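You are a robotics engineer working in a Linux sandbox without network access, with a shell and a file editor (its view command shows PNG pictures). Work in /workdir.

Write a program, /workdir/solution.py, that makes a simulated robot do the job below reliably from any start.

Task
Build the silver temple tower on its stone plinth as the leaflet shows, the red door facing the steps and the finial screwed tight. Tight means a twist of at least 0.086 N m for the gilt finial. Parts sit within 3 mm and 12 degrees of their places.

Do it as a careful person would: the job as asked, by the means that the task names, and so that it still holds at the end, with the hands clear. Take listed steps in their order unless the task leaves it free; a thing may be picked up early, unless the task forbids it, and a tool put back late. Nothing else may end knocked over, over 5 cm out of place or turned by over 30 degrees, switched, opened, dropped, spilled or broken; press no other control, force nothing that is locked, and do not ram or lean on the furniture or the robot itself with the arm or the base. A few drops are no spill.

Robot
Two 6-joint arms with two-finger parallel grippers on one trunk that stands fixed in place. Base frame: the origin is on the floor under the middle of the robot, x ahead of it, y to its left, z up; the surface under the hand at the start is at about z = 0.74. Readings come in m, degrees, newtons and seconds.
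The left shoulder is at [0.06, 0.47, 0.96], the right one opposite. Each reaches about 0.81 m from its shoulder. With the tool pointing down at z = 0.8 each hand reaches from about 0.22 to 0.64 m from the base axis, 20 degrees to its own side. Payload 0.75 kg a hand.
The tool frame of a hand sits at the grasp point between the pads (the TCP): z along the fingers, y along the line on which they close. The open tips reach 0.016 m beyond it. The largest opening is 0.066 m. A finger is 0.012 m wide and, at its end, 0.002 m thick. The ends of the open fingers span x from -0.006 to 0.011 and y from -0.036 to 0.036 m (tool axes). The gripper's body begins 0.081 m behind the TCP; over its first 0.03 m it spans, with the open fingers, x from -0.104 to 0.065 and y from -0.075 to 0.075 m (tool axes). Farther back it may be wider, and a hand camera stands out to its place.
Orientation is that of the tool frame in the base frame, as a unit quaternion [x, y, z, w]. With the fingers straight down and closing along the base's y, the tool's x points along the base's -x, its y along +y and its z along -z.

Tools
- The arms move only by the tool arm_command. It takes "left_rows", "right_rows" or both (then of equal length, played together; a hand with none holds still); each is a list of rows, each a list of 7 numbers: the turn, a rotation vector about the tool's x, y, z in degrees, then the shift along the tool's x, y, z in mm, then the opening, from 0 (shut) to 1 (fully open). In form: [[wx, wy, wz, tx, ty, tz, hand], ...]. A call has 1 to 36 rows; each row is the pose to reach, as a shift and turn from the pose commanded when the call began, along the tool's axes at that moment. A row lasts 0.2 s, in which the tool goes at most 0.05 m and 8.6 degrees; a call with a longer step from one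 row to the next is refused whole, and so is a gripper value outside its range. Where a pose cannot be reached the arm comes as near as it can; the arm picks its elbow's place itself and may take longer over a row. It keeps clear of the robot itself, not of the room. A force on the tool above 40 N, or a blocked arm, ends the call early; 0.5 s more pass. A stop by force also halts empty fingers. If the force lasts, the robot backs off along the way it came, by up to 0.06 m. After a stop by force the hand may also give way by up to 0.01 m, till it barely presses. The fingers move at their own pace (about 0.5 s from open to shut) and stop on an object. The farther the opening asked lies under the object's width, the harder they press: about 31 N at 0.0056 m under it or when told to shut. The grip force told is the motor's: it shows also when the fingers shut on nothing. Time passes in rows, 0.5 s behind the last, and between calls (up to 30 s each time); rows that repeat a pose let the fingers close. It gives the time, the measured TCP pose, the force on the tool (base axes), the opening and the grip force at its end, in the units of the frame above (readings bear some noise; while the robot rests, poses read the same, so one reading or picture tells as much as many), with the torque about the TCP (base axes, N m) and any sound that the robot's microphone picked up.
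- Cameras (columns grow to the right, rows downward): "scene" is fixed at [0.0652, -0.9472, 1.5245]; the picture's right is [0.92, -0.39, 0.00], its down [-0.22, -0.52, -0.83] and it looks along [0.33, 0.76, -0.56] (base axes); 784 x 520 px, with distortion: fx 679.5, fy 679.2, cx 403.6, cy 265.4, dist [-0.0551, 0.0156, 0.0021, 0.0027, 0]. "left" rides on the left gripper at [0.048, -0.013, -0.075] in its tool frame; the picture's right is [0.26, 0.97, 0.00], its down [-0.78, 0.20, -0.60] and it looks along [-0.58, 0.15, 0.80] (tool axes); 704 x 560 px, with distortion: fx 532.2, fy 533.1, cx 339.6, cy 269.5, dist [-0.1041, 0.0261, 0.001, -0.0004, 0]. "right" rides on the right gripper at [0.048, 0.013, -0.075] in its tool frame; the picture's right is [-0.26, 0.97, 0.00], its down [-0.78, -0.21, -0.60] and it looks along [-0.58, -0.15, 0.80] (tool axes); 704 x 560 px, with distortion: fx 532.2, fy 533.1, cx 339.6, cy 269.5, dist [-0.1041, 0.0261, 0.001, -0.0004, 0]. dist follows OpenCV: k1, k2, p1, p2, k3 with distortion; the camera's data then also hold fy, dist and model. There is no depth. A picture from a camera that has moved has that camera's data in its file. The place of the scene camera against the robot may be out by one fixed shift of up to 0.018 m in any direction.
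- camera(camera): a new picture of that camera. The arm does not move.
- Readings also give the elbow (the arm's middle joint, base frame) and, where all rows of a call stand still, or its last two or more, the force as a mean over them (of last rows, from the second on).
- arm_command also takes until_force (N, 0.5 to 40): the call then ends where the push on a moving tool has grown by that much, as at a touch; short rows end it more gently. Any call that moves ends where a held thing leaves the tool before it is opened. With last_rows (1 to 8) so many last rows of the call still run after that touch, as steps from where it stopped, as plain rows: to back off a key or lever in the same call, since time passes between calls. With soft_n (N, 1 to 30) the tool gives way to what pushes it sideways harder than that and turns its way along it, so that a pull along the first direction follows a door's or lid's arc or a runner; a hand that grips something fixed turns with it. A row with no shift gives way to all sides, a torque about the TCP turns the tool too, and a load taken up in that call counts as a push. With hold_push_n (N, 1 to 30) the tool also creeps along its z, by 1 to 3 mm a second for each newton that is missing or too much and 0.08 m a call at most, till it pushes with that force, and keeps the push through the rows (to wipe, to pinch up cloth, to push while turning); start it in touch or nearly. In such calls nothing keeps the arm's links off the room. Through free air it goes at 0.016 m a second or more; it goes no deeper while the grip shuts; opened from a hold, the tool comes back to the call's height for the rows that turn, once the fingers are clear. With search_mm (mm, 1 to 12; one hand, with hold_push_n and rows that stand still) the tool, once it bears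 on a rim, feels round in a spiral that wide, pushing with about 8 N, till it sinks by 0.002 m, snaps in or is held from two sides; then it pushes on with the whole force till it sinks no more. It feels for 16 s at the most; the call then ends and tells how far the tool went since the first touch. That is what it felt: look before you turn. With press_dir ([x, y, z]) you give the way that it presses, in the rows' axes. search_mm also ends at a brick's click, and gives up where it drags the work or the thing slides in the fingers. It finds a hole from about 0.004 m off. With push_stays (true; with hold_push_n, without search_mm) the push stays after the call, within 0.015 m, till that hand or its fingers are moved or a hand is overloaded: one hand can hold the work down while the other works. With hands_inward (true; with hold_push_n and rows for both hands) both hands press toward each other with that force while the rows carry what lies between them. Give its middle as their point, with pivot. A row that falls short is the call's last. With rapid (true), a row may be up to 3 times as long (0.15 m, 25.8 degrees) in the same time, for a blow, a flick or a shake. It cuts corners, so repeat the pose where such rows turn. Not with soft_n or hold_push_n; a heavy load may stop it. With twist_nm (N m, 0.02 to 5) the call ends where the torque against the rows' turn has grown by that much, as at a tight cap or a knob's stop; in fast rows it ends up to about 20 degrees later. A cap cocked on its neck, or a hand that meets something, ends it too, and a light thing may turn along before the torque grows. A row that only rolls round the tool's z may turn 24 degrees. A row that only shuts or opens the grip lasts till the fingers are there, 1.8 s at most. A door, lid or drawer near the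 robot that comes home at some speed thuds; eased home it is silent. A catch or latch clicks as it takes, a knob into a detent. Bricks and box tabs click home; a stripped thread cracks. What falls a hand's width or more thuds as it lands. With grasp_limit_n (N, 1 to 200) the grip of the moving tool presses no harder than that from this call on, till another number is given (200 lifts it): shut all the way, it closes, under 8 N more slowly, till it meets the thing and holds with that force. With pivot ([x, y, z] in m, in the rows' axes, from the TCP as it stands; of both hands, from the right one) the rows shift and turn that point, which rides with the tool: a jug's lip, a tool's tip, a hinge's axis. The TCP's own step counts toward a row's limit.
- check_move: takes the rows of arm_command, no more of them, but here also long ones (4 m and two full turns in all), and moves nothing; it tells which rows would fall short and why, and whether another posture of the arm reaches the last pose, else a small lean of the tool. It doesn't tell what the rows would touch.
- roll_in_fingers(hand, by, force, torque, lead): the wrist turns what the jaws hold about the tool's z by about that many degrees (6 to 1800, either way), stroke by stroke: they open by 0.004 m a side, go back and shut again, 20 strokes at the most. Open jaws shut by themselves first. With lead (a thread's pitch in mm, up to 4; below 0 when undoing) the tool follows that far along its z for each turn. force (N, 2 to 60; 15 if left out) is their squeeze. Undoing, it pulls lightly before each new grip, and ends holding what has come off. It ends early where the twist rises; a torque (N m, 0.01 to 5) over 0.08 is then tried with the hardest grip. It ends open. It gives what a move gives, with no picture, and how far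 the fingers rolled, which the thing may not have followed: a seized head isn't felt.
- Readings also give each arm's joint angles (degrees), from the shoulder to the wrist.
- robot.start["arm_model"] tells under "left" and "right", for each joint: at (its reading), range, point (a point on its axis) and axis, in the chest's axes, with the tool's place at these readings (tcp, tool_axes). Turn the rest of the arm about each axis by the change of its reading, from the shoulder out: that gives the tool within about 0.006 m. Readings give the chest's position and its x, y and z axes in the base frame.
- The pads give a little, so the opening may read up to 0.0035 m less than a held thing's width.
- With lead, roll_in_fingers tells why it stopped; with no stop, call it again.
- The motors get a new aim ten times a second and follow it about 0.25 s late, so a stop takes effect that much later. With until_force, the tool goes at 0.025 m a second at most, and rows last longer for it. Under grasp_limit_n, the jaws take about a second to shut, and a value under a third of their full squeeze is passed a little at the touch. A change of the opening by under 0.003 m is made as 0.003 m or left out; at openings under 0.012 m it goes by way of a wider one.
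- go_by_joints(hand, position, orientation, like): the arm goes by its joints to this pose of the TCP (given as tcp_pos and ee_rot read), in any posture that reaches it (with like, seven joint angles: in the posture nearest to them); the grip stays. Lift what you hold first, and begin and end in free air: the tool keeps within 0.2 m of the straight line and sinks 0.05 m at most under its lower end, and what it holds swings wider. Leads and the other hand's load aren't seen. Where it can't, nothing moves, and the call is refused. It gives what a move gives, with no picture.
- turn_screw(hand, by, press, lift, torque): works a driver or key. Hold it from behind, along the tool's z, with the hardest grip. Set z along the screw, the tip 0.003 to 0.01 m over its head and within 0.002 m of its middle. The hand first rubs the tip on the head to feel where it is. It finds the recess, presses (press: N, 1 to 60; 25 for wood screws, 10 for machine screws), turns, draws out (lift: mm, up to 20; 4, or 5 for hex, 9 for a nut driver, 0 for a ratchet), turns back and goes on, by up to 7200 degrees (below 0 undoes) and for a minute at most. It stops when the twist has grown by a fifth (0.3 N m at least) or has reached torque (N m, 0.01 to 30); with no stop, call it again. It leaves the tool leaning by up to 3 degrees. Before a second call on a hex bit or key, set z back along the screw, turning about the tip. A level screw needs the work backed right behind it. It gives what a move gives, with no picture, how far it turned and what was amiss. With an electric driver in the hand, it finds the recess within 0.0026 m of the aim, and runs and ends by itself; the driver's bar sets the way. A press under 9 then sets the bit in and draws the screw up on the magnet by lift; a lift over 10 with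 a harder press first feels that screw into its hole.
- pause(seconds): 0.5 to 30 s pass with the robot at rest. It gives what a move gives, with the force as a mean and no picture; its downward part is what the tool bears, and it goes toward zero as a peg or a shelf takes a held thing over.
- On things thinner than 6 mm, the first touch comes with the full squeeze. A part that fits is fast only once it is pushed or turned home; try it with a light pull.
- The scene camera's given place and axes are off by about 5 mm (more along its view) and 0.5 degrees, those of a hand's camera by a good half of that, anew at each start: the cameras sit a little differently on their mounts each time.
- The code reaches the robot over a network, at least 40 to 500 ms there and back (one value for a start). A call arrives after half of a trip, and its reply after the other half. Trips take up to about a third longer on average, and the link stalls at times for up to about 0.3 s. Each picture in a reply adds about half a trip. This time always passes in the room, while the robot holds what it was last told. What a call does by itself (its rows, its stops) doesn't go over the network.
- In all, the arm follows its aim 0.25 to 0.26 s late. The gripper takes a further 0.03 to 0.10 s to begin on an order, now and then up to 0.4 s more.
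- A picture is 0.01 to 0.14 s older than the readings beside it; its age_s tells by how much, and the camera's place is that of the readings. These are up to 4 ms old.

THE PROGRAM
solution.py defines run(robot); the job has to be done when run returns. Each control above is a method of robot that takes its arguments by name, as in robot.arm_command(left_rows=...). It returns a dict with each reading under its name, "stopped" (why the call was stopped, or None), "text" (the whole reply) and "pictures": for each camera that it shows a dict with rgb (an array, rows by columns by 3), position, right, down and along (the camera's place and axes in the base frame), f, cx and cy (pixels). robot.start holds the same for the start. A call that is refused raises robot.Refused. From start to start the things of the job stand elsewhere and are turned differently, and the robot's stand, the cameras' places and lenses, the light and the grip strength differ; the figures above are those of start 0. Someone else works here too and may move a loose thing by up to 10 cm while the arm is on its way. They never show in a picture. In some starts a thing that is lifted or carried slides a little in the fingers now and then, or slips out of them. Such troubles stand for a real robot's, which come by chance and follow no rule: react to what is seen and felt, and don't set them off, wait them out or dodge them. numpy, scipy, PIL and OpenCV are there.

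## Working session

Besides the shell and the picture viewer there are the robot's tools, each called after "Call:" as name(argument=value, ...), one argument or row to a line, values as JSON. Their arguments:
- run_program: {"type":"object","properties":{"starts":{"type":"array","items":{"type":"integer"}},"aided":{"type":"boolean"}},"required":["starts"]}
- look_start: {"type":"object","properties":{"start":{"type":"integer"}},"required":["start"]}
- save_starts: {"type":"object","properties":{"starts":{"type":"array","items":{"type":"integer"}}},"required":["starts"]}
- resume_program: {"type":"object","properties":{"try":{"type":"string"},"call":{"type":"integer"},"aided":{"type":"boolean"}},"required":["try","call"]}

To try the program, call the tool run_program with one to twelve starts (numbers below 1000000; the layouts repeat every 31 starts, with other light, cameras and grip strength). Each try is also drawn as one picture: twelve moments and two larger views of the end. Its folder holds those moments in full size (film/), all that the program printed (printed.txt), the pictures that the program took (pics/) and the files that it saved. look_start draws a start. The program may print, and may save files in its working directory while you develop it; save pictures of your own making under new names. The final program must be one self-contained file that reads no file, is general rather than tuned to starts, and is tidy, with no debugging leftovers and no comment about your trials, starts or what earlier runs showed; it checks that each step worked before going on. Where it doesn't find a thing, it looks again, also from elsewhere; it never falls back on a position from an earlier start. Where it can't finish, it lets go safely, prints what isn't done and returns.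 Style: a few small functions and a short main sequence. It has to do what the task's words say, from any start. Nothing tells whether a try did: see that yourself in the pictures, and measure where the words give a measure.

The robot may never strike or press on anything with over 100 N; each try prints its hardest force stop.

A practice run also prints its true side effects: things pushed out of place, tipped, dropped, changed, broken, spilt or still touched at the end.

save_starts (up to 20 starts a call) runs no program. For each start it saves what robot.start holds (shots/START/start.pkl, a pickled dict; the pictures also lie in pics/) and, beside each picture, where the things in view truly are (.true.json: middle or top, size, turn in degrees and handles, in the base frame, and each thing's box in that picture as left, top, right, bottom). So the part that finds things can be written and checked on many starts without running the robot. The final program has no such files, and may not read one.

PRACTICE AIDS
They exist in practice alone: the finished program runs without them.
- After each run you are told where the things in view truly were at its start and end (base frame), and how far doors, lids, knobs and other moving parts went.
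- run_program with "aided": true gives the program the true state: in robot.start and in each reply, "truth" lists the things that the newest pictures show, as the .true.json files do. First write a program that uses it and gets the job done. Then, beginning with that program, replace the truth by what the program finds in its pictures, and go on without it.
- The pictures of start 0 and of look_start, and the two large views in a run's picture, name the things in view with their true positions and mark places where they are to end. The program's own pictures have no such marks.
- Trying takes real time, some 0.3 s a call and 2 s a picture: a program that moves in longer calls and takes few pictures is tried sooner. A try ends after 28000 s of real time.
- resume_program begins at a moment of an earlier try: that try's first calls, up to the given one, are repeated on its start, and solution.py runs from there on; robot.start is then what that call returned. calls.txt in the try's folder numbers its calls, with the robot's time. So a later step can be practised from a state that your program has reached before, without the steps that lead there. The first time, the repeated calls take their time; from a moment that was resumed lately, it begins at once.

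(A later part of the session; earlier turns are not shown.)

Call:
run_program(
  starts=[400,401,402,403,404,405,406,407,408,409,410,411],
)

```text
start 400: the program ran to its end; ended at 1742 s after 976 calls; force stops 0; side effects: none; picture: runs/035_start400/film.png
truly, at the start (base frame, m): stone plinth middle [0.396, 0.065, 0.851], turned 171.0 degrees; silver terrace middle [0.513, -0.27, 0.747], turned -161.0 degrees; silver shrine room middle [0.256, 0.119, 0.755], turned -153.0 degrees; widest silver roof middle [0.54, 0.041, 0.748], turned 131.0 degrees; gilt spacer middle [0.341, -0.055, 0.745], turned 76.0 degrees; wide silver roof middle [0.475, -0.158, 0.748], turned 49.0 degrees; gilt spacer middle [0.535, 0.168, 0.745], turned 39.0 degrees; medium silver roof middle [0.401, -0.06, 0.748], turned 90.0 degrees; gilt spacer middle [0.477, -0.09, 0.745], turned 102.0 degrees; narrow silver roof middle [0.558, -0.177, 0.748], turned -110.0 degrees; gilt spacer middle [0.304, 0.178, 0.745], turned -166.0 degrees; narrowest silver roof middle [0.266, -0.31, 0.748], turned -156.0 degrees; silver crown block middle [0.393, -0.212, 0.745], turned 80.0 degrees; gilt finial middle [0.3, -0.184, 0.749], turned 82.0 degrees; yellow calico mop middle [0.325, -0.405, 0.748], turned -90.0 degrees; leaflet middle [0.739, -0.069, 0.873], turned -95.0 degrees
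truly, at the end (base frame, m): stone plinth middle [0.382, 0.079, 0.851], turned 167.0 degrees; silver terrace middle [0.38, 0.07, 0.775], turned 167.0 degrees; widest silver roof middle [0.38, 0.07, 0.82], turned 77.0 degrees; wide silver roof middle [0.38, 0.071, 0.848], turned 167.0 degrees; medium silver roof middle [0.38, 0.07, 0.876], turned 168.0 degrees; narrow silver roof middle [0.38, 0.07, 0.904], turned -103.0 degrees; narrowest silver roof middle [0.38, 0.07, 0.932], turned 76.0 degrees; silver crown block middle [0.38, 0.071, 0.946], turned -15.0 degrees; gilt finial middle [0.38, 0.071, 0.969], turned -44.0 degrees; red polish stick middle [0.259, -0.42, 0.767], turned -100.0 degrees; blue polish stick middle [0.259, -0.484, 0.767], turned -93.0 degrees; knurled steel nut middle [0.272, 0.44, 0.753], turned -90.0 degrees; tan polish stick middle [0.259, -0.548, 0.767], turned -86.0 degrees; knurled steel nut middle [0.272, 0.495, 0.753], turned -90.0 degrees; white finishing mop middle [0.325, -0.475, 0.748], turned -90.0 degrees; yellow calico mop middle [0.325, -0.405, 0.748], turned -90.0 degrees
The tower is built and the finial is tight.

start 401: the program ran to its end; ended at 1693 s after 946 calls; force stops 0; side effects: none; picture: runs/035_start401/film.png
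truly, at the start (base frame, m): stone plinth middle [0.445, -0.002, 0.851], turned -55.0 degrees; silver terrace middle [0.53, -0.181, 0.747], turned 99.0 degrees; silver shrine room middle [0.599, 0.228, 0.755], turned 142.0 degrees; widest silver roof middle [0.359, 0.286, 0.748], turned -158.0 degrees; gilt spacer middle [0.547, 0.179, 0.745], turned 84.0 degrees; wide silver roof middle [0.611, 0.087, 0.748], turned -156.0 degrees; gilt spacer middle [0.322, 0.005, 0.745], turned 113.0 degrees; medium silver roof middle [0.394, 0.16, 0.748], turned -57.0 degrees; gilt spacer middle [0.465, -0.241, 0.745], turned -23.0 degrees; narrow silver roof middle [0.35, -0.183, 0.748], turned 116.0 degrees; gilt spacer middle [0.56, -0.001, 0.745], turned 146.0 degrees; narrowest silver roof middle [0.41, -0.241, 0.748], turned -96.0 degrees; silver crown block middle [0.32, 0.145, 0.745], turned -160.0 degrees; gilt finial middle [0.308, -0.083, 0.749], turned -44.0 degrees; red polish stick middle [0.309, -0.37, 0.767], turned -100.0 degrees; yellow calico mop middle [0.375, -0.355, 0.748], turned -90.0 degrees
truly, at the end (base frame, m): stone plinth middle [0.4, 0.073, 0.851], turned -56.0 degrees; silver terrace middle [0.408, 0.078, 0.775], turned 34.0 degrees; widest silver roof middle [0.407, 0.078, 0.82], turned -146.0 degrees; wide silver roof middle [0.408, 0.078, 0.848], turned -57.0 degrees; medium silver roof middle [0.408, 0.078, 0.876], turned 123.0 degrees; narrow silver roof middle [0.407, 0.078, 0.904], turned -58.0 degrees; narrowest silver roof middle [0.407, 0.078, 0.932], turned 120.0 degrees; silver crown block middle [0.407, 0.078, 0.946], turned -61.0 degrees; gilt finial middle [0.407, 0.078, 0.969], turned -154.0 degrees; blue polish stick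 middle [0.309, -0.434, 0.767], turned -93.0 degrees; tan polish stick middle [0.309, -0.498, 0.767], turned -86.0 degrees; red polish stick middle [0.309, -0.37, 0.767], turned -100.0 degrees; knurled steel nut middle [0.322, 0.49, 0.753], turned -90.0 degrees; green polish stick middle [0.309, -0.562, 0.767], turned -79.0 degrees; knurled steel nut middle [0.322, 0.545, 0.753], turned -90.0 degrees; white finishing mop middle [0.375, -0.425, 0.748], turned -90.0 degrees
Trying again, as the spacer is not to be seen on the tower.
The tower is built and the finial is tight.

start 402: the program ran to its end; ended at 1788 s after 947 calls; force stops 0; side effects: none; picture: runs/035_start402/film.png
truly, at the start (base frame, m): stone plinth middle [0.502, 0.068, 0.851], turned 92.0 degrees; silver terrace middle [0.585, -0.042, 0.747], turned 104.0 degrees; silver shrine room middle [0.493, -0.09, 0.755], turned -11.0 degrees; widest silver roof middle [0.29, 0.084, 0.748], turned 97.0 degrees; gilt spacer middle [0.597, 0.071, 0.745], turned -31.0 degrees; wide silver roof middle [0.386, -0.186, 0.748], turned 127.0 degrees; gilt spacer middle [0.393, 0.303, 0.745], turned -122.0 degrees; medium silver roof middle [0.455, 0.215, 0.748], turned 2.0 degrees; gilt spacer middle [0.636, -0.149, 0.745], turned -115.0 degrees; narrow silver roof middle [0.369, 0.049, 0.748], turned -106.0 degrees; gilt spacer middle [0.652, 0.246, 0.745], turned 118.0 degrees; narrowest silver roof middle [0.324, 0.268, 0.748], turned 136.0 degrees; silver crown block middle [0.419, -0.123, 0.745], turned 5.0 degrees; gilt finial middle [0.41, -0.047, 0.749], turned 134.0 degrees; red polish stick middle [0.309, -0.32, 0.767], turned -100.0 degrees; small brass gear middle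 [0.407, 0.545, 0.752], turned -90.0 degrees
truly, at the end (base frame, m): stone plinth middle [0.415, 0.083, 0.851], turned 93.0 degrees; silver terrace middle [0.406, 0.082, 0.775], turned -177.0 degrees; widest silver roof middle [0.406, 0.083, 0.82], turned 93.0 degrees; wide silver roof middle [0.406, 0.083, 0.848], turned 3.0 degrees; medium silver roof middle [0.405, 0.083, 0.876], turned -87.0 degrees; narrow silver roof middle [0.405, 0.082, 0.904], turned 91.0 degrees; narrowest silver roof middle [0.406, 0.083, 0.932], turned 179.0 degrees; silver crown block middle [0.406, 0.082, 0.946], turned 88.0 degrees; gilt finial middle [0.406, 0.082, 0.969], turned -139.0 degrees; tan polish stick middle [0.309, -0.448, 0.767], turned -86.0 degrees; green polish stick middle [0.309, -0.512, 0.767], turned -79.0 degrees; blue polish stick middle [0.309, -0.384, 0.767], turned -93.0 degrees; red polish stick middle [0.309, -0.32, 0.767], turned -100.0 degrees; black bristle mop middle [0.375, -0.445, 0.748], turned -90.0 degrees; knurled steel nut middle [0.322, 0.54, 0.753], turned -90.0 degrees; purple rouge mop middle [0.375, -0.515, 0.748], turned -90.0 degrees
The tower is built and the finial is tight.

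start 403: the program ran to its end; ended at 1721 s after 1019 calls; force stops 0; side effects: none; picture: runs/035_start403/film.png
truly, at the start (base frame, m): stone plinth middle [0.417, 0.02, 0.851], turned 99.0 degrees; silver terrace middle [0.539, 0.017, 0.747], turned -13.0 degrees; silver shrine room middle [0.292, -0.177, 0.755], turned -87.0 degrees; widest silver roof middle [0.3, 0.16, 0.748], turned -104.0 degrees; gilt spacer middle [0.257, -0.011, 0.745], turned -95.0 degrees; wide silver roof middle [0.533, -0.24, 0.748], turned -129.0 degrees; gilt spacer middle [0.534, 0.178, 0.745], turned 150.0 degrees; medium silver roof middle [0.307, 0.303, 0.748], turned -74.0 degrees; gilt spacer middle [0.29, -0.106, 0.745], turned 72.0 degrees; narrow silver roof middle [0.604, -0.133, 0.748], turned 16.0 degrees; gilt spacer middle [0.479, -0.168, 0.745], turned 140.0 degrees; narrowest silver roof middle [0.355, -0.276, 0.748], turned 144.0 degrees; silver crown block middle [0.311, -0.044, 0.745], turned 19.0 degrees; gilt finial middle [0.467, -0.088, 0.749], turned 21.0 degrees; small brass gear middle [0.357, 0.445, 0.752], turned -90.0 degrees; knurled steel nut middle [0.272, 0.44, 0.753], turned -90.0 degrees
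truly, at the end (base frame, m): stone plinth middle [0.372, 0.056, 0.851], turned 101.0 degrees; silver terrace middle [0.363, 0.055, 0.775], turned 11.0 degrees; silver shrine room middle [0.363, 0.054, 0.797], turned 101.0 degrees; widest silver roof middle [0.363, 0.054, 0.82], turned 11.0 degrees; wide silver roof middle [0.363, 0.054, 0.848], turned -79.0 degrees; medium silver roof middle [0.363, 0.054, 0.876], turned 101.0 degrees; narrow silver roof middle [0.363, 0.054, 0.904], turned 101.0 degrees; narrowest silver roof middle [0.363, 0.054, 0.932], turned 10.0 degrees; silver crown block middle [0.363, 0.054, 0.946], turned -81.0 degrees; gilt finial middle [0.363, 0.054, 0.969], turned -84.0 degrees; knurled steel nut middle [0.272, 0.44, 0.753], turned -90.0 degrees; knurled steel nut middle [0.272, 0.495, 0.753], turned -90.0 degrees; small brass gear middle [0.357, 0.445, 0.752], turned -90.0 degrees; knurled steel nut middle [0.272, 0.55, 0.753], turned -90.0 degrees; small brass gear middle [0.357, 0.52, 0.752], turned -90.0 degrees; steel roller middle [0.46, 0.475, 0.765], turned -2.0 degrees
The tower is built and the finial is tight.

start 404: the program ran to its end; ended at 2388 s after 1288 calls; force stops 0; side effects: none; picture: runs/035_start404/film.png
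truly, at the start (base frame, m): stone plinth middle [0.425, 0.028, 0.851], turned 125.0 degrees; silver terrace middle [0.483, -0.129, 0.747], turned 88.0 degrees; silver shrine room middle [0.574, 0.275, 0.755], turned 109.0 degrees; widest silver roof middle [0.408, 0.282, 0.748], turned -134.0 degrees; gilt spacer middle [0.263, 0.38, 0.745], turned -157.0 degrees; wide silver roof middle [0.34, -0.183, 0.748], turned -103.0 degrees; gilt spacer middle [0.588, 0.101, 0.745], turned -156.0 degrees; medium silver roof middle [0.48, 0.181, 0.748], turned 11.0 degrees; gilt spacer middle [0.306, 0.14, 0.745], turned 43.0 degrees; narrow silver roof middle [0.262, -0.16, 0.748], turned 177.0 degrees; gilt spacer middle [0.263, -0.013, 0.745], turned -26.0 degrees; narrowest silver roof middle [0.549, 0.176, 0.748], turned 97.0 degrees; silver crown block middle [0.314, 0.191, 0.745], turned 137.0 degrees; gilt finial middle [0.502, 0.272, 0.749], turned 53.0 degrees; red polish stick middle [0.259, -0.32, 0.767], turned -100.0 degrees; yellow calico mop middle [0.325, -0.305, 0.748], turned -90.0 degrees
truly, at the end (base frame, m): stone plinth middle [0.385, 0.065, 0.851], turned 122.0 degrees; silver terrace middle [0.377, 0.06, 0.775], turned 32.0 degrees; widest silver roof middle [0.377, 0.06, 0.82], turned -149.0 degrees; wide silver roof middle [0.377, 0.06, 0.848], turned 121.0 degrees; medium silver roof middle [0.378, 0.061, 0.876], turned 121.0 degrees; narrow silver roof middle [0.377, 0.06, 0.904], turned 29.0 degrees; narrowest silver roof middle [0.378, 0.061, 0.932], turned -152.0 degrees; silver crown block middle [0.378, 0.061, 0.946], turned -64.0 degrees; gilt finial middle [0.378, 0.06, 0.969], turned -110.0 degrees; tan polish stick middle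 [0.259, -0.448, 0.767], turned -86.0 degrees; blue polish stick middle [0.259, -0.384, 0.767], turned -93.0 degrees; green polish stick middle [0.259, -0.512, 0.767], turned -79.0 degrees; black bristle mop middle [0.325, -0.445, 0.748], turned -90.0 degrees; knurled steel nut middle [0.272, 0.54, 0.753], turned -90.0 degrees; red polish stick middle [0.259, -0.32, 0.767], turned -100.0 degrees; white finishing mop middle [0.325, -0.375, 0.748], turned -90.0 degrees
Trying again, as stopped in row 10 (left hand): the held thing left the tool; the commanded pose is now the measured one.
Trying again, as stopped in row 9 (right hand): the held thing left the tool; the commanded pose is now the measured one.
The tower is built and the finial is tight.

start 405: the program ran to its end; ended at 2048 s after 1053 calls; force stops 0; side effects: none; picture: runs/035_start405/film.png
truly, at the start (base frame, m): stone plinth middle [0.329, 0.026, 0.851], turned -97.0 degrees; silver terrace middle [0.482, 0.073, 0.747], turned 65.0 degrees; silver shrine room middle [0.343, 0.158, 0.755], turned 60.0 degrees; widest silver roof middle [0.24, 0.266, 0.748], turned -88.0 degrees; gilt spacer middle [0.467, 0.354, 0.745], turned 137.0 degrees; wide silver roof middle [0.497, -0.055, 0.748], turned -20.0 degrees; gilt spacer middle [0.549, 0.079, 0.745], turned -80.0 degrees; medium silver roof middle [0.463, 0.205, 0.748], turned -34.0 degrees; gilt spacer middle [0.407, -0.17, 0.745], turned 123.0 degrees; narrow silver roof middle [0.392, -0.245, 0.748], turned 141.0 degrees; gilt spacer middle [0.185, 0.125, 0.745], turned 93.0 degrees; narrowest silver roof middle [0.209, 0.005, 0.748], turned 47.0 degrees; silver crown block middle [0.249, -0.265, 0.745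], turned -26.0 degrees; gilt finial middle [0.235, -0.079, 0.749], turned 178.0 degrees; yellow calico mop middle [0.275, -0.355, 0.748], turned -90.0 degrees; red polish stick middle [0.209, -0.37, 0.767], turned -100.0 degrees
truly, at the end (base frame, m): stone plinth middle [0.337, 0.052, 0.851], turned -98.0 degrees; silver terrace middle [0.346, 0.051, 0.775], turned 82.0 degrees; widest silver roof middle [0.345, 0.051, 0.82], turned -7.0 degrees; wide silver roof middle [0.345, 0.051, 0.848], turned -7.0 degrees; medium silver roof middle [0.345, 0.051, 0.876], turned -7.0 degrees; narrow silver roof middle [0.346, 0.051, 0.904], turned 81.0 degrees; narrowest silver roof middle [0.346, 0.051, 0.932], turned -100.0 degrees; silver crown block middle [0.345, 0.051, 0.946], turned 170.0 degrees; gilt finial middle [0.345, 0.051, 0.969], turned 45.0 degrees; blue polish stick middle [0.209, -0.434, 0.767], turned -93.0 degrees; steel roller middle [0.41, 0.525, 0.765], turned -2.0 degrees; tan polish stick middle [0.209, -0.498, 0.767], turned -86.0 degrees; small brass gear middle [0.307, 0.495, 0.752], turned -90.0 degrees; knurled steel nut middle [0.222, 0.49, 0.753], turned -90.0 degrees; red polish stick middle [0.209, -0.37, 0.767], turned -100.0 degrees; white finishing mop middle [0.275, -0.425, 0.748], turned -90.0 degrees
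The tower is built and the finial is tight.

start 406: the program ran to its end; ended at 2714 s after 1228 calls; force stops 0; side effects: none; picture: runs/035_start406/film.png
truly, at the start (base frame, m): stone plinth middle [0.502, -0.097, 0.851], turned 13.0 degrees; silver terrace middle [0.464, -0.265, 0.747], turned 123.0 degrees; silver shrine room middle [0.479, 0.105, 0.755], turned 30.0 degrees; widest silver roof middle [0.334, 0.132, 0.748], turned -88.0 degrees; gilt spacer middle [0.308, -0.054, 0.745], turned -89.0 degrees; wide silver roof middle [0.353, -0.329, 0.748], turned 121.0 degrees; gilt spacer middle [0.252, -0.022, 0.745], turned -122.0 degrees; medium silver roof middle [0.372, -0.176, 0.748], turned -124.0 degrees; gilt spacer middle [0.444, -0.385, 0.745], turned 165.0 degrees; narrow silver roof middle [0.257, -0.313, 0.748], turned 4.0 degrees; gilt spacer middle [0.397, 0.027, 0.745], turned -66.0 degrees; narrowest silver roof middle [0.313, -0.422, 0.748], turned -22.0 degrees; silver crown block middle [0.263, 0.035, 0.745], turned -36.0 degrees; gilt finial middle [0.257, 0.122, 0.749], turned -134.0 degrees; knurled steel nut middle [0.272, 0.34, 0.753], turned -90.0 degrees; small brass gear middle [0.357, 0.345, 0.752], turned -90.0 degrees
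truly, at the end (base frame, m): stone plinth middle [0.442, -0.131, 0.851], turned 20.0 degrees; silver terrace middle [0.439, -0.123, 0.775], turned 110.0 degrees; silver shrine room middle [0.439, -0.122, 0.797], turned 20.0 degrees; widest silver roof middle [0.439, -0.122, 0.82], turned -70.0 degrees; wide silver roof middle [0.439, -0.122, 0.848], turned 110.0 degrees; gilt spacer middle [0.439, -0.122, 0.89], turned -160.0 degrees; medium silver roof middle [0.439, -0.122, 0.876], turned -70.0 degrees; gilt spacer middle [0.439, -0.122, 0.918], turned 108.0 degrees; narrow silver roof middle [0.439, -0.122, 0.904], turned -161.0 degrees; narrowest silver roof middle [0.439, -0.122, 0.932], turned -72.0 degrees; silver crown block middle [0.439, -0.122, 0.946], turned -73.0 degrees; gilt finial middle [0.439, -0.122, 0.969], turned 123.0 degrees; red polish stick middle [0.259, -0.52, 0.767], turned -100.0 degrees; knurled steel nut middle [0.272, 0.45, 0.753], turned -90.0 degrees; knurled steel nut middle [0.272, 0.395, 0.753], turned -90.0 degrees; knurled steel nut middle [0.272, 0.505, 0.753], turned -90.0 degrees
Trying again, as stopped in row 10 (right hand): the held thing left the tool; the commanded pose is now the measured one.
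Trying again, as stopped in row 5 (right hand): the held thing left the tool; the commanded pose is now the measured one.
solution.py:748: RuntimeWarning: divide by zero encountered in divide
  return np.median(norm(mouth - face, axis=-1).mean(1) / norm(middle - face, axis=-1).mean(1)) > 0.095
The tower is built and the finial is tight.

start 407: the program ran to its end; ended at 1953 s after 896 calls; force stops 0; side effects: none; picture: runs/035_start407/film.png
truly, at the start (base frame, m): stone plinth middle [0.509, -0.042, 0.851], turned 93.0 degrees; silver terrace middle [0.575, -0.211, 0.747], turned -134.0 degrees; silver shrine room middle [0.382, 0.107, 0.755], turned 148.0 degrees; widest silver roof middle [0.472, 0.183, 0.748], turned 150.0 degrees; gilt spacer middle [0.453, 0.108, 0.745], turned 88.0 degrees; wide silver roof middle [0.371, -0.217, 0.748], turned 11.0 degrees; gilt spacer middle [0.419, 0.29, 0.745], turned -6.0 degrees; medium silver roof middle [0.345, 0.221, 0.748], turned -157.0 degrees; gilt spacer middle [0.315, -0.313, 0.745], turned 131.0 degrees; narrow silver roof middle [0.378, -0.306, 0.748], turned 21.0 degrees; gilt spacer middle [0.562, 0.245, 0.745], turned 34.0 degrees; narrowest silver roof middle [0.487, -0.271, 0.748], turned 31.0 degrees; silver crown block middle [0.246, -0.229, 0.745], turned -162.0 degrees; gilt finial middle [0.274, 0.078, 0.749], turned 63.0 degrees; yellow calico mop middle [0.325, -0.405, 0.748], turned -90.0 degrees; red polish stick middle [0.259, -0.42, 0.767], turned -100.0 degrees
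truly, at the end (base frame, m): stone plinth middle [0.424, -0.102, 0.851], turned 87.0 degrees; silver terrace middle [0.416, -0.101, 0.775], turned -93.0 degrees; widest silver roof middle [0.415, -0.101, 0.82], turned -3.0 degrees; wide silver roof middle [0.415, -0.101, 0.848], turned 87.0 degrees; medium silver roof middle [0.416, -0.101, 0.876], turned -3.0 degrees; narrow silver roof middle [0.415, -0.101, 0.904], turned 175.0 degrees; narrowest silver roof middle [0.415, -0.101, 0.932], turned -96.0 degrees; silver crown block middle [0.415, -0.102, 0.946], turned 84.0 degrees; gilt finial middle [0.415, -0.101, 0.969], turned -121.0 degrees; red polish stick middle [0.259, -0.42, 0.767], turned -100.0 degrees; blue polish stick middle [0.259, -0.484, 0.767], turned -93.0 degrees; tan polish stick middle [0.259, -0.548, 0.767], turned -86.0 degrees; white finishing mop middle [0.325, -0.475, 0.748], turned -90.0 degrees; steel roller middle [0.46, 0.475, 0.765], turned -2.0 degrees; yellow calico mop middle [0.325, -0.405, 0.748], turned -90.0 degrees; black bristle mop middle [0.325, -0.545, 0.748], turned -90.0 degrees
The tower is built and the finial is tight.

start 408: the program ran to its end; ended at 1445 s after 837 calls; force stops 0; side effects: none; picture: runs/035_start408/film.png
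truly, at the start (base frame, m): stone plinth middle [0.465, 0.051, 0.851], turned -176.0 degrees; silver terrace middle [0.609, -0.027, 0.747], turned 24.0 degrees; silver shrine room middle [0.617, 0.064, 0.755], turned -10.0 degrees; widest silver roof middle [0.623, 0.285, 0.748], turned 131.0 degrees; gilt spacer middle [0.467, -0.063, 0.745], turned 18.0 degrees; wide silver roof middle [0.537, -0.224, 0.748], turned 97.0 degrees; gilt spacer middle [0.357, 0.222, 0.745], turned -123.0 degrees; medium silver roof middle [0.295, -0.03, 0.748], turned -138.0 degrees; gilt spacer middle [0.552, -0.162, 0.745], turned 17.0 degrees; narrow silver roof middle [0.643, -0.192, 0.748], turned -128.0 degrees; gilt spacer middle [0.416, 0.257, 0.745], turned -155.0 degrees; narrowest silver roof middle [0.358, -0.152, 0.748], turned -163.0 degrees; silver crown block middle [0.444, -0.169, 0.745], turned -100.0 degrees; gilt finial middle [0.43, -0.257, 0.749], turned -53.0 degrees; knurled steel nut middle [0.322, 0.44, 0.753], turned -90.0 degrees; small brass gear middle [0.407, 0.445, 0.752], turned -90.0 degrees
truly, at the end (base frame, m): stone plinth middle [0.365, 0.075, 0.851], turned -176.0 degrees; silver terrace middle [0.366, 0.067, 0.775], turned 93.0 degrees; widest silver roof middle [0.366, 0.066, 0.82], turned 3.0 degrees; wide silver roof middle [0.366, 0.067, 0.848], turned 94.0 degrees; medium silver roof middle [0.366, 0.066, 0.876], turned -176.0 degrees; narrow silver roof middle [0.366, 0.067, 0.904], turned -88.0 degrees; narrowest silver roof middle [0.366, 0.066, 0.932], turned -180.0 degrees; silver crown block middle [0.366, 0.066, 0.946], turned -91.0 degrees; gilt finial middle [0.366, 0.066, 0.969], turned -45.0 degrees; knurled steel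 nut middle [0.322, 0.44, 0.753], turned -90.0 degrees; knurled steel nut middle [0.322, 0.495, 0.753], turned -90.0 degrees; knurled steel nut middle [0.322, 0.55, 0.753], turned -90.0 degrees; small brass gear middle [0.407, 0.445, 0.752], turned -90.0 degrees; small brass gear middle [0.407, 0.52, 0.752], turned -90.0 degrees; knurled steel nut middle [0.322, 0.605, 0.753], turned -90.0 degrees; steel roller middle [0.51, 0.475, 0.765], turned -2.0 degrees
The tower is built and the finial is tight.

start 409: the program ran to its end; ended at 1391 s after 813 calls; force stops 0; side effects: none; picture: runs/035_start409/film.png
truly, at the start (base frame, m): stone plinth middle [0.402, 0.05, 0.851], turned 172.0 degrees; silver terrace middle [0.586, -0.191, 0.747], turned -178.0 degrees; silver shrine room middle [0.526, 0.097, 0.755], turned 150.0 degrees; widest silver roof middle [0.473, 0.186, 0.748], turned 177.0 degrees; gilt spacer middle [0.534, 0.149, 0.745], turned -22.0 degrees; wide silver roof middle [0.218, 0.067, 0.748], turned -82.0 degrees; gilt spacer middle [0.359, 0.149, 0.745], turned -112.0 degrees; medium silver roof middle [0.487, 0.414, 0.748], turned 96.0 degrees; gilt spacer middle [0.474, -0.071, 0.745], turned 9.0 degrees; narrow silver roof middle [0.455, -0.155, 0.748], turned -40.0 degrees; gilt spacer middle [0.492, -0.007, 0.745], turned 169.0 degrees; narrowest silver roof middle [0.212, -0.184, 0.748], turned 169.0 degrees; silver crown block middle [0.303, 0.095, 0.745], turned 4.0 degrees; gilt finial middle [0.332, -0.055, 0.749], turned 147.0 degrees; red polish stick middle [0.209, -0.32, 0.767], turned -100.0 degrees; yellow calico mop middle [0.275, -0.305, 0.748], turned -90.0 degrees
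truly, at the end (base frame, m): stone plinth middle [0.353, 0.052, 0.851], turned 174.0 degrees; silver terrace middle [0.352, 0.043, 0.775], turned -97.0 degrees; widest silver roof middle [0.352, 0.043, 0.82], turned -97.0 degrees; wide silver roof middle [0.352, 0.043, 0.848], turned 83.0 degrees; medium silver roof middle [0.352, 0.042, 0.876], turned -98.0 degrees; narrow silver roof middle [0.352, 0.043, 0.904], turned -99.0 degrees; narrowest silver roof middle [0.352, 0.043, 0.932], turned 80.0 degrees; silver crown block middle [0.352, 0.043, 0.946], turned -12.0 degrees; gilt finial middle [0.352, 0.043, 0.968], turned -104.0 degrees; tan polish stick middle [0.209, -0.448, 0.767], turned -86.0 degrees; blue polish stick middle [0.209, -0.384, 0.767], turned -93.0 degrees; green polish stick middle [0.209, -0.512, 0.767], turned -79.0 degrees; black bristle mop middle [0.275, -0.445, 0.748], turned -90.0 degrees; duster middle [0.416, -0.411, 0.758], its own corners [[0.501, -0.354, 0.744], [0.488, -0.432, 0.766], [0.324, -0.463, 0.744], [0.369, -0.332, 0.741]], 26% lying open; purple rouge mop middle [0.275, -0.515, 0.748], turned -90.0 degrees; white finishing mop middle [0.275, -0.375, 0.748], turned -90.0 degrees
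The tower is built and the finial is tight.

start 410: the program ran to its end; ended at 1937 s after 1085 calls; force stops 0; side effects: none; picture: runs/035_start410/film.png
truly, at the start (base frame, m): stone plinth middle [0.476, -0.097, 0.851], turned -1.0 degrees; silver terrace middle [0.513, 0.071, 0.747], turned -72.0 degrees; silver shrine room middle [0.543, 0.211, 0.755], turned -45.0 degrees; widest silver roof middle [0.384, 0.312, 0.748], turned -118.0 degrees; gilt spacer middle [0.378, 0.037, 0.745], turned 119.0 degrees; wide silver roof middle [0.341, -0.181, 0.748], turned 97.0 degrees; gilt spacer middle [0.329, 0.152, 0.745], turned 124.0 degrees; medium silver roof middle [0.615, 0.003, 0.748], turned 162.0 degrees; gilt spacer middle [0.353, 0.095, 0.745], turned -2.0 degrees; narrow silver roof middle [0.593, -0.149, 0.748], turned -71.0 degrees; gilt spacer middle [0.437, 0.102, 0.745], turned -31.0 degrees; narrowest silver roof middle [0.429, 0.016, 0.748], turned 116.0 degrees; silver crown block middle [0.3, -0.103, 0.745], turned -139.0 degrees; gilt finial middle [0.391, 0.156, 0.749], turned 171.0 degrees; red polish stick middle [0.309, -0.37, 0.767], turned -100.0 degrees; yellow calico mop middle [0.375, -0.355, 0.748], turned -90.0 degrees
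truly, at the end (base frame, m): stone plinth middle [0.422, -0.128, 0.851], turned -4.0 degrees; silver terrace middle [0.422, -0.12, 0.775], turned 85.0 degrees; widest silver roof middle [0.422, -0.12, 0.82], turned -95.0 degrees; wide silver roof middle [0.422, -0.119, 0.848], turned -96.0 degrees; gilt spacer middle [0.422, -0.119, 0.918], turned 80.0 degrees; medium silver roof middle [0.422, -0.119, 0.876], turned 83.0 degrees; narrow silver roof middle [0.422, -0.119, 0.904], turned -99.0 degrees; narrowest silver roof middle [0.422, -0.119, 0.932], turned 170.0 degrees; silver crown block middle [0.422, -0.119, 0.945], turned 169.0 degrees; gilt finial middle [0.422, -0.119, 0.968], turned 89.0 degrees; blue polish stick middle [0.309, -0.434, 0.767], turned -93.0 degrees; tan polish stick middle [0.309, -0.498, 0.767], turned -86.0 degrees; red polish stick middle [0.309, -0.37, 0.767], turned -100.0 degrees; knurled steel nut middle [0.322, 0.49, 0.753], turned -90.0 degrees; green polish stick middle [0.309, -0.562, 0.767], turned -79.0 degrees; knurled steel nut middle [0.322, 0.545, 0.753], turned -90.0 degrees
The tower is built and the finial is tight.

start 411: the program ran to its end; ended at 2781 s after 1337 calls; force stops 0; side effects: none; picture: runs/035_start411/film.png
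truly, at the start (base frame, m): stone plinth middle [0.369, -0.037, 0.851], turned 161.0 degrees; silver terrace middle [0.433, -0.308, 0.747], turned -22.0 degrees; silver shrine room middle [0.643, 0.1, 0.755], turned 77.0 degrees; widest silver roof middle [0.494, 0.11, 0.748], turned -5.0 degrees; gilt spacer middle [0.297, 0.156, 0.745], turned 61.0 degrees; wide silver roof middle [0.511, -0.119, 0.748], turned -47.0 degrees; gilt spacer middle [0.32, 0.088, 0.745], turned 90.0 degrees; medium silver roof middle [0.488, -0.031, 0.748], turned -3.0 degrees; gilt spacer middle [0.652, -0.1, 0.745], turned -165.0 degrees; narrow silver roof middle [0.297, -0.248, 0.748], turned 26.0 degrees; gilt spacer middle [0.59, 0.175, 0.745], turned 25.0 degrees; narrowest silver roof middle [0.609, -0.33, 0.748], turned 122.0 degrees; silver crown block middle [0.629, -0.163, 0.745], turned -94.0 degrees; gilt finial middle [0.361, 0.176, 0.749], turned 161.0 degrees; yellow calico mop middle [0.375, -0.455, 0.748], turned -90.0 degrees; red polish stick middle [0.309, -0.47, 0.767], turned -100.0 degrees
truly, at the end (base frame, m): stone plinth middle [0.367, -0.042, 0.851], turned 158.0 degrees; silver terrace middle [0.364, -0.05, 0.775], turned 68.0 degrees; widest silver roof middle [0.364, -0.05, 0.82], turned 70.0 degrees; wide silver roof middle [0.364, -0.05, 0.848], turned 59.0 degrees; medium silver roof middle [0.364, -0.05, 0.876], turned 68.0 degrees; narrow silver roof middle [0.364, -0.05, 0.904], turned -113.0 degrees; gilt spacer middle [0.364, -0.05, 0.918], turned -113.0 degrees; narrowest silver roof middle [0.364, -0.05, 0.932], turned -114.0 degrees; silver crown block middle [0.364, -0.05, 0.945], turned -25.0 degrees; gilt finial middle [0.364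, -0.05, 0.968], turned 92.0 degrees; red polish stick middle [0.309, -0.47, 0.767], turned -100.0 degrees; knurled steel nut middle [0.322, 0.445, 0.753], turned -90.0 degrees; knurled steel nut middle [0.322, 0.5, 0.753], turned -90.0 degrees; knurled steel nut middle [0.322, 0.39, 0.753], turned -90.0 degrees; yellow calico mop middle [0.375, -0.455, 0.748], turned -90.0 degrees; knurled steel nut middle [0.322, 0.555, 0.753], turned -90.0 degrees
Trying again, as stopped in row 5 (right hand): the held thing left the tool; the commanded pose is now the measured one.
Trying again, as stopped in row 1 (right hand): the held thing left the tool; the commanded pose is now the measured one.
Trying again, as stopped in row 6 (right hand): the held thing left the tool; the commanded pose is now the measured one.
Trying again, as stopped in row 6 (right hand): the held thing left the tool; the commanded pose is now the measured one.
The tower is built and the finial is tight.
```

```bash
cd /workdir; cmp solution.py clean_035.py; ls runs/035_start411 runs/035_start411/film | head -40
```

```text
runs/035_start411:
calls.txt
film
film.png
pics
printed.txt
solution.py

runs/035_start411/film:
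00_0s.png
01_60s.png
02_151s.png
03_269s.png
04_417s.png
05_644s.png
06_933s.png
07_1151s.png
08_1427s.png
09_1863s.png
10_2295s.png
11_2781s.png
```

View /workdir/runs/035_start411/film.png

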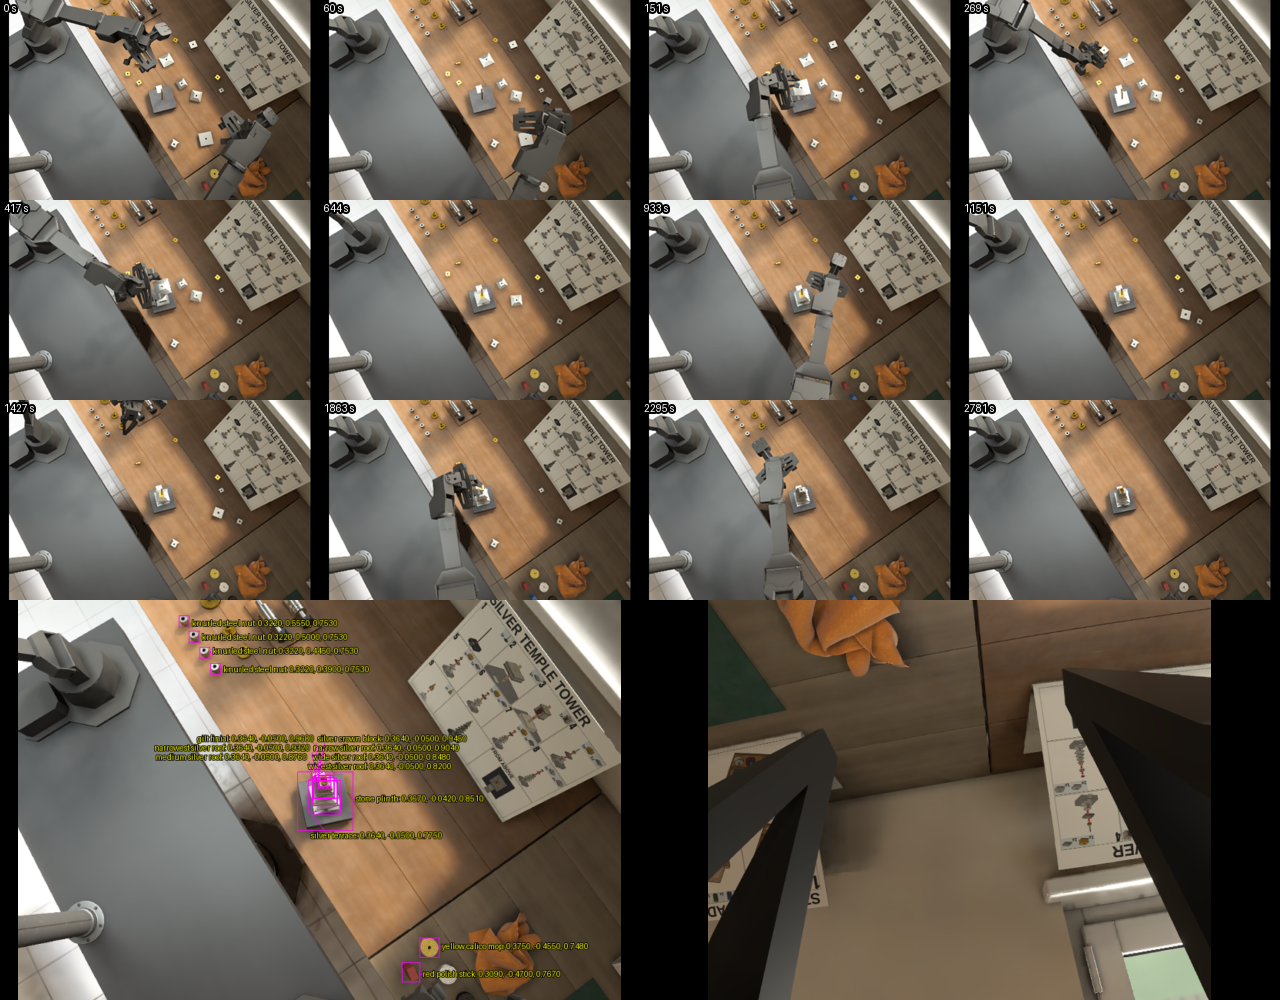

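```bash
cd /workdir && cmp solution.py clean_035.py && echo same && ls runs | tail -30 && ls runs/035_start411 runs/035_start411/film && ls runs/035_start411/pics | tail -12 && cat runs/035_start411/printed.txt | tail -30
```

```text
same
033_start347
033_start349
033_start354
033_start355
033_start356
033_start358
034_start319
034_start322
034_start341
034_start342
034_start345
034_start346
034_start347
034_start349
034_start354
034_start355
034_start356
034_start358
035_start400
035_start401
035_start402
035_start403
035_start404
035_start405
035_start406
035_start407
035_start408
035_start409
035_start410
035_start411
runs/035_start411:
calls.txt
film
film.png
pics
printed.txt
solution.py

runs/035_start411/film:
00_0s.png
01_60s.png
02_151s.png
03_269s.png
04_417s.png
05_644s.png
06_933s.png
07_1151s.png
08_1427s.png
09_1863s.png
10_2295s.png
11_2781s.png
965_right.json
965_right.png
969_right.json
969_right.png
971_right.json
971_right.png
976_right.json
976_right.png
981_right.json
981_right.png
998_right.json
998_right.png
Trying again, as stopped in row 5 (right hand): the held thing left the tool; the commanded pose is now the measured one.
Trying again, as stopped in row 1 (right hand): the held thing left the tool; the commanded pose is now the measured one.
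Trying again, as stopped in row 6 (right hand): the held thing left the tool; the commanded pose is now the measured one.
Trying again, as stopped in row 6 (right hand): the held thing left the tool; the commanded pose is now the measured one.
The tower is built and the finial is tight.
```

```bash
cd /workdir; wc -l src/*
```

```text
   16 src/a0_head.py
   37 src/a1_const.py
   74 src/b1_geom.py
   21 src/b2_hand.py
  208 src/c_arm.py
   98 src/d_calib.py
   93 src/e_shape.py
  159 src/f_bench.py
  269 src/g_survey.py
  141 src/h_plan.py
   72 src/i_moves.py
   98 src/j_tower.py
   59 src/k_finial.py
   88 src/l_plinth.py
  105 src/z_main.py
 1538 total
```

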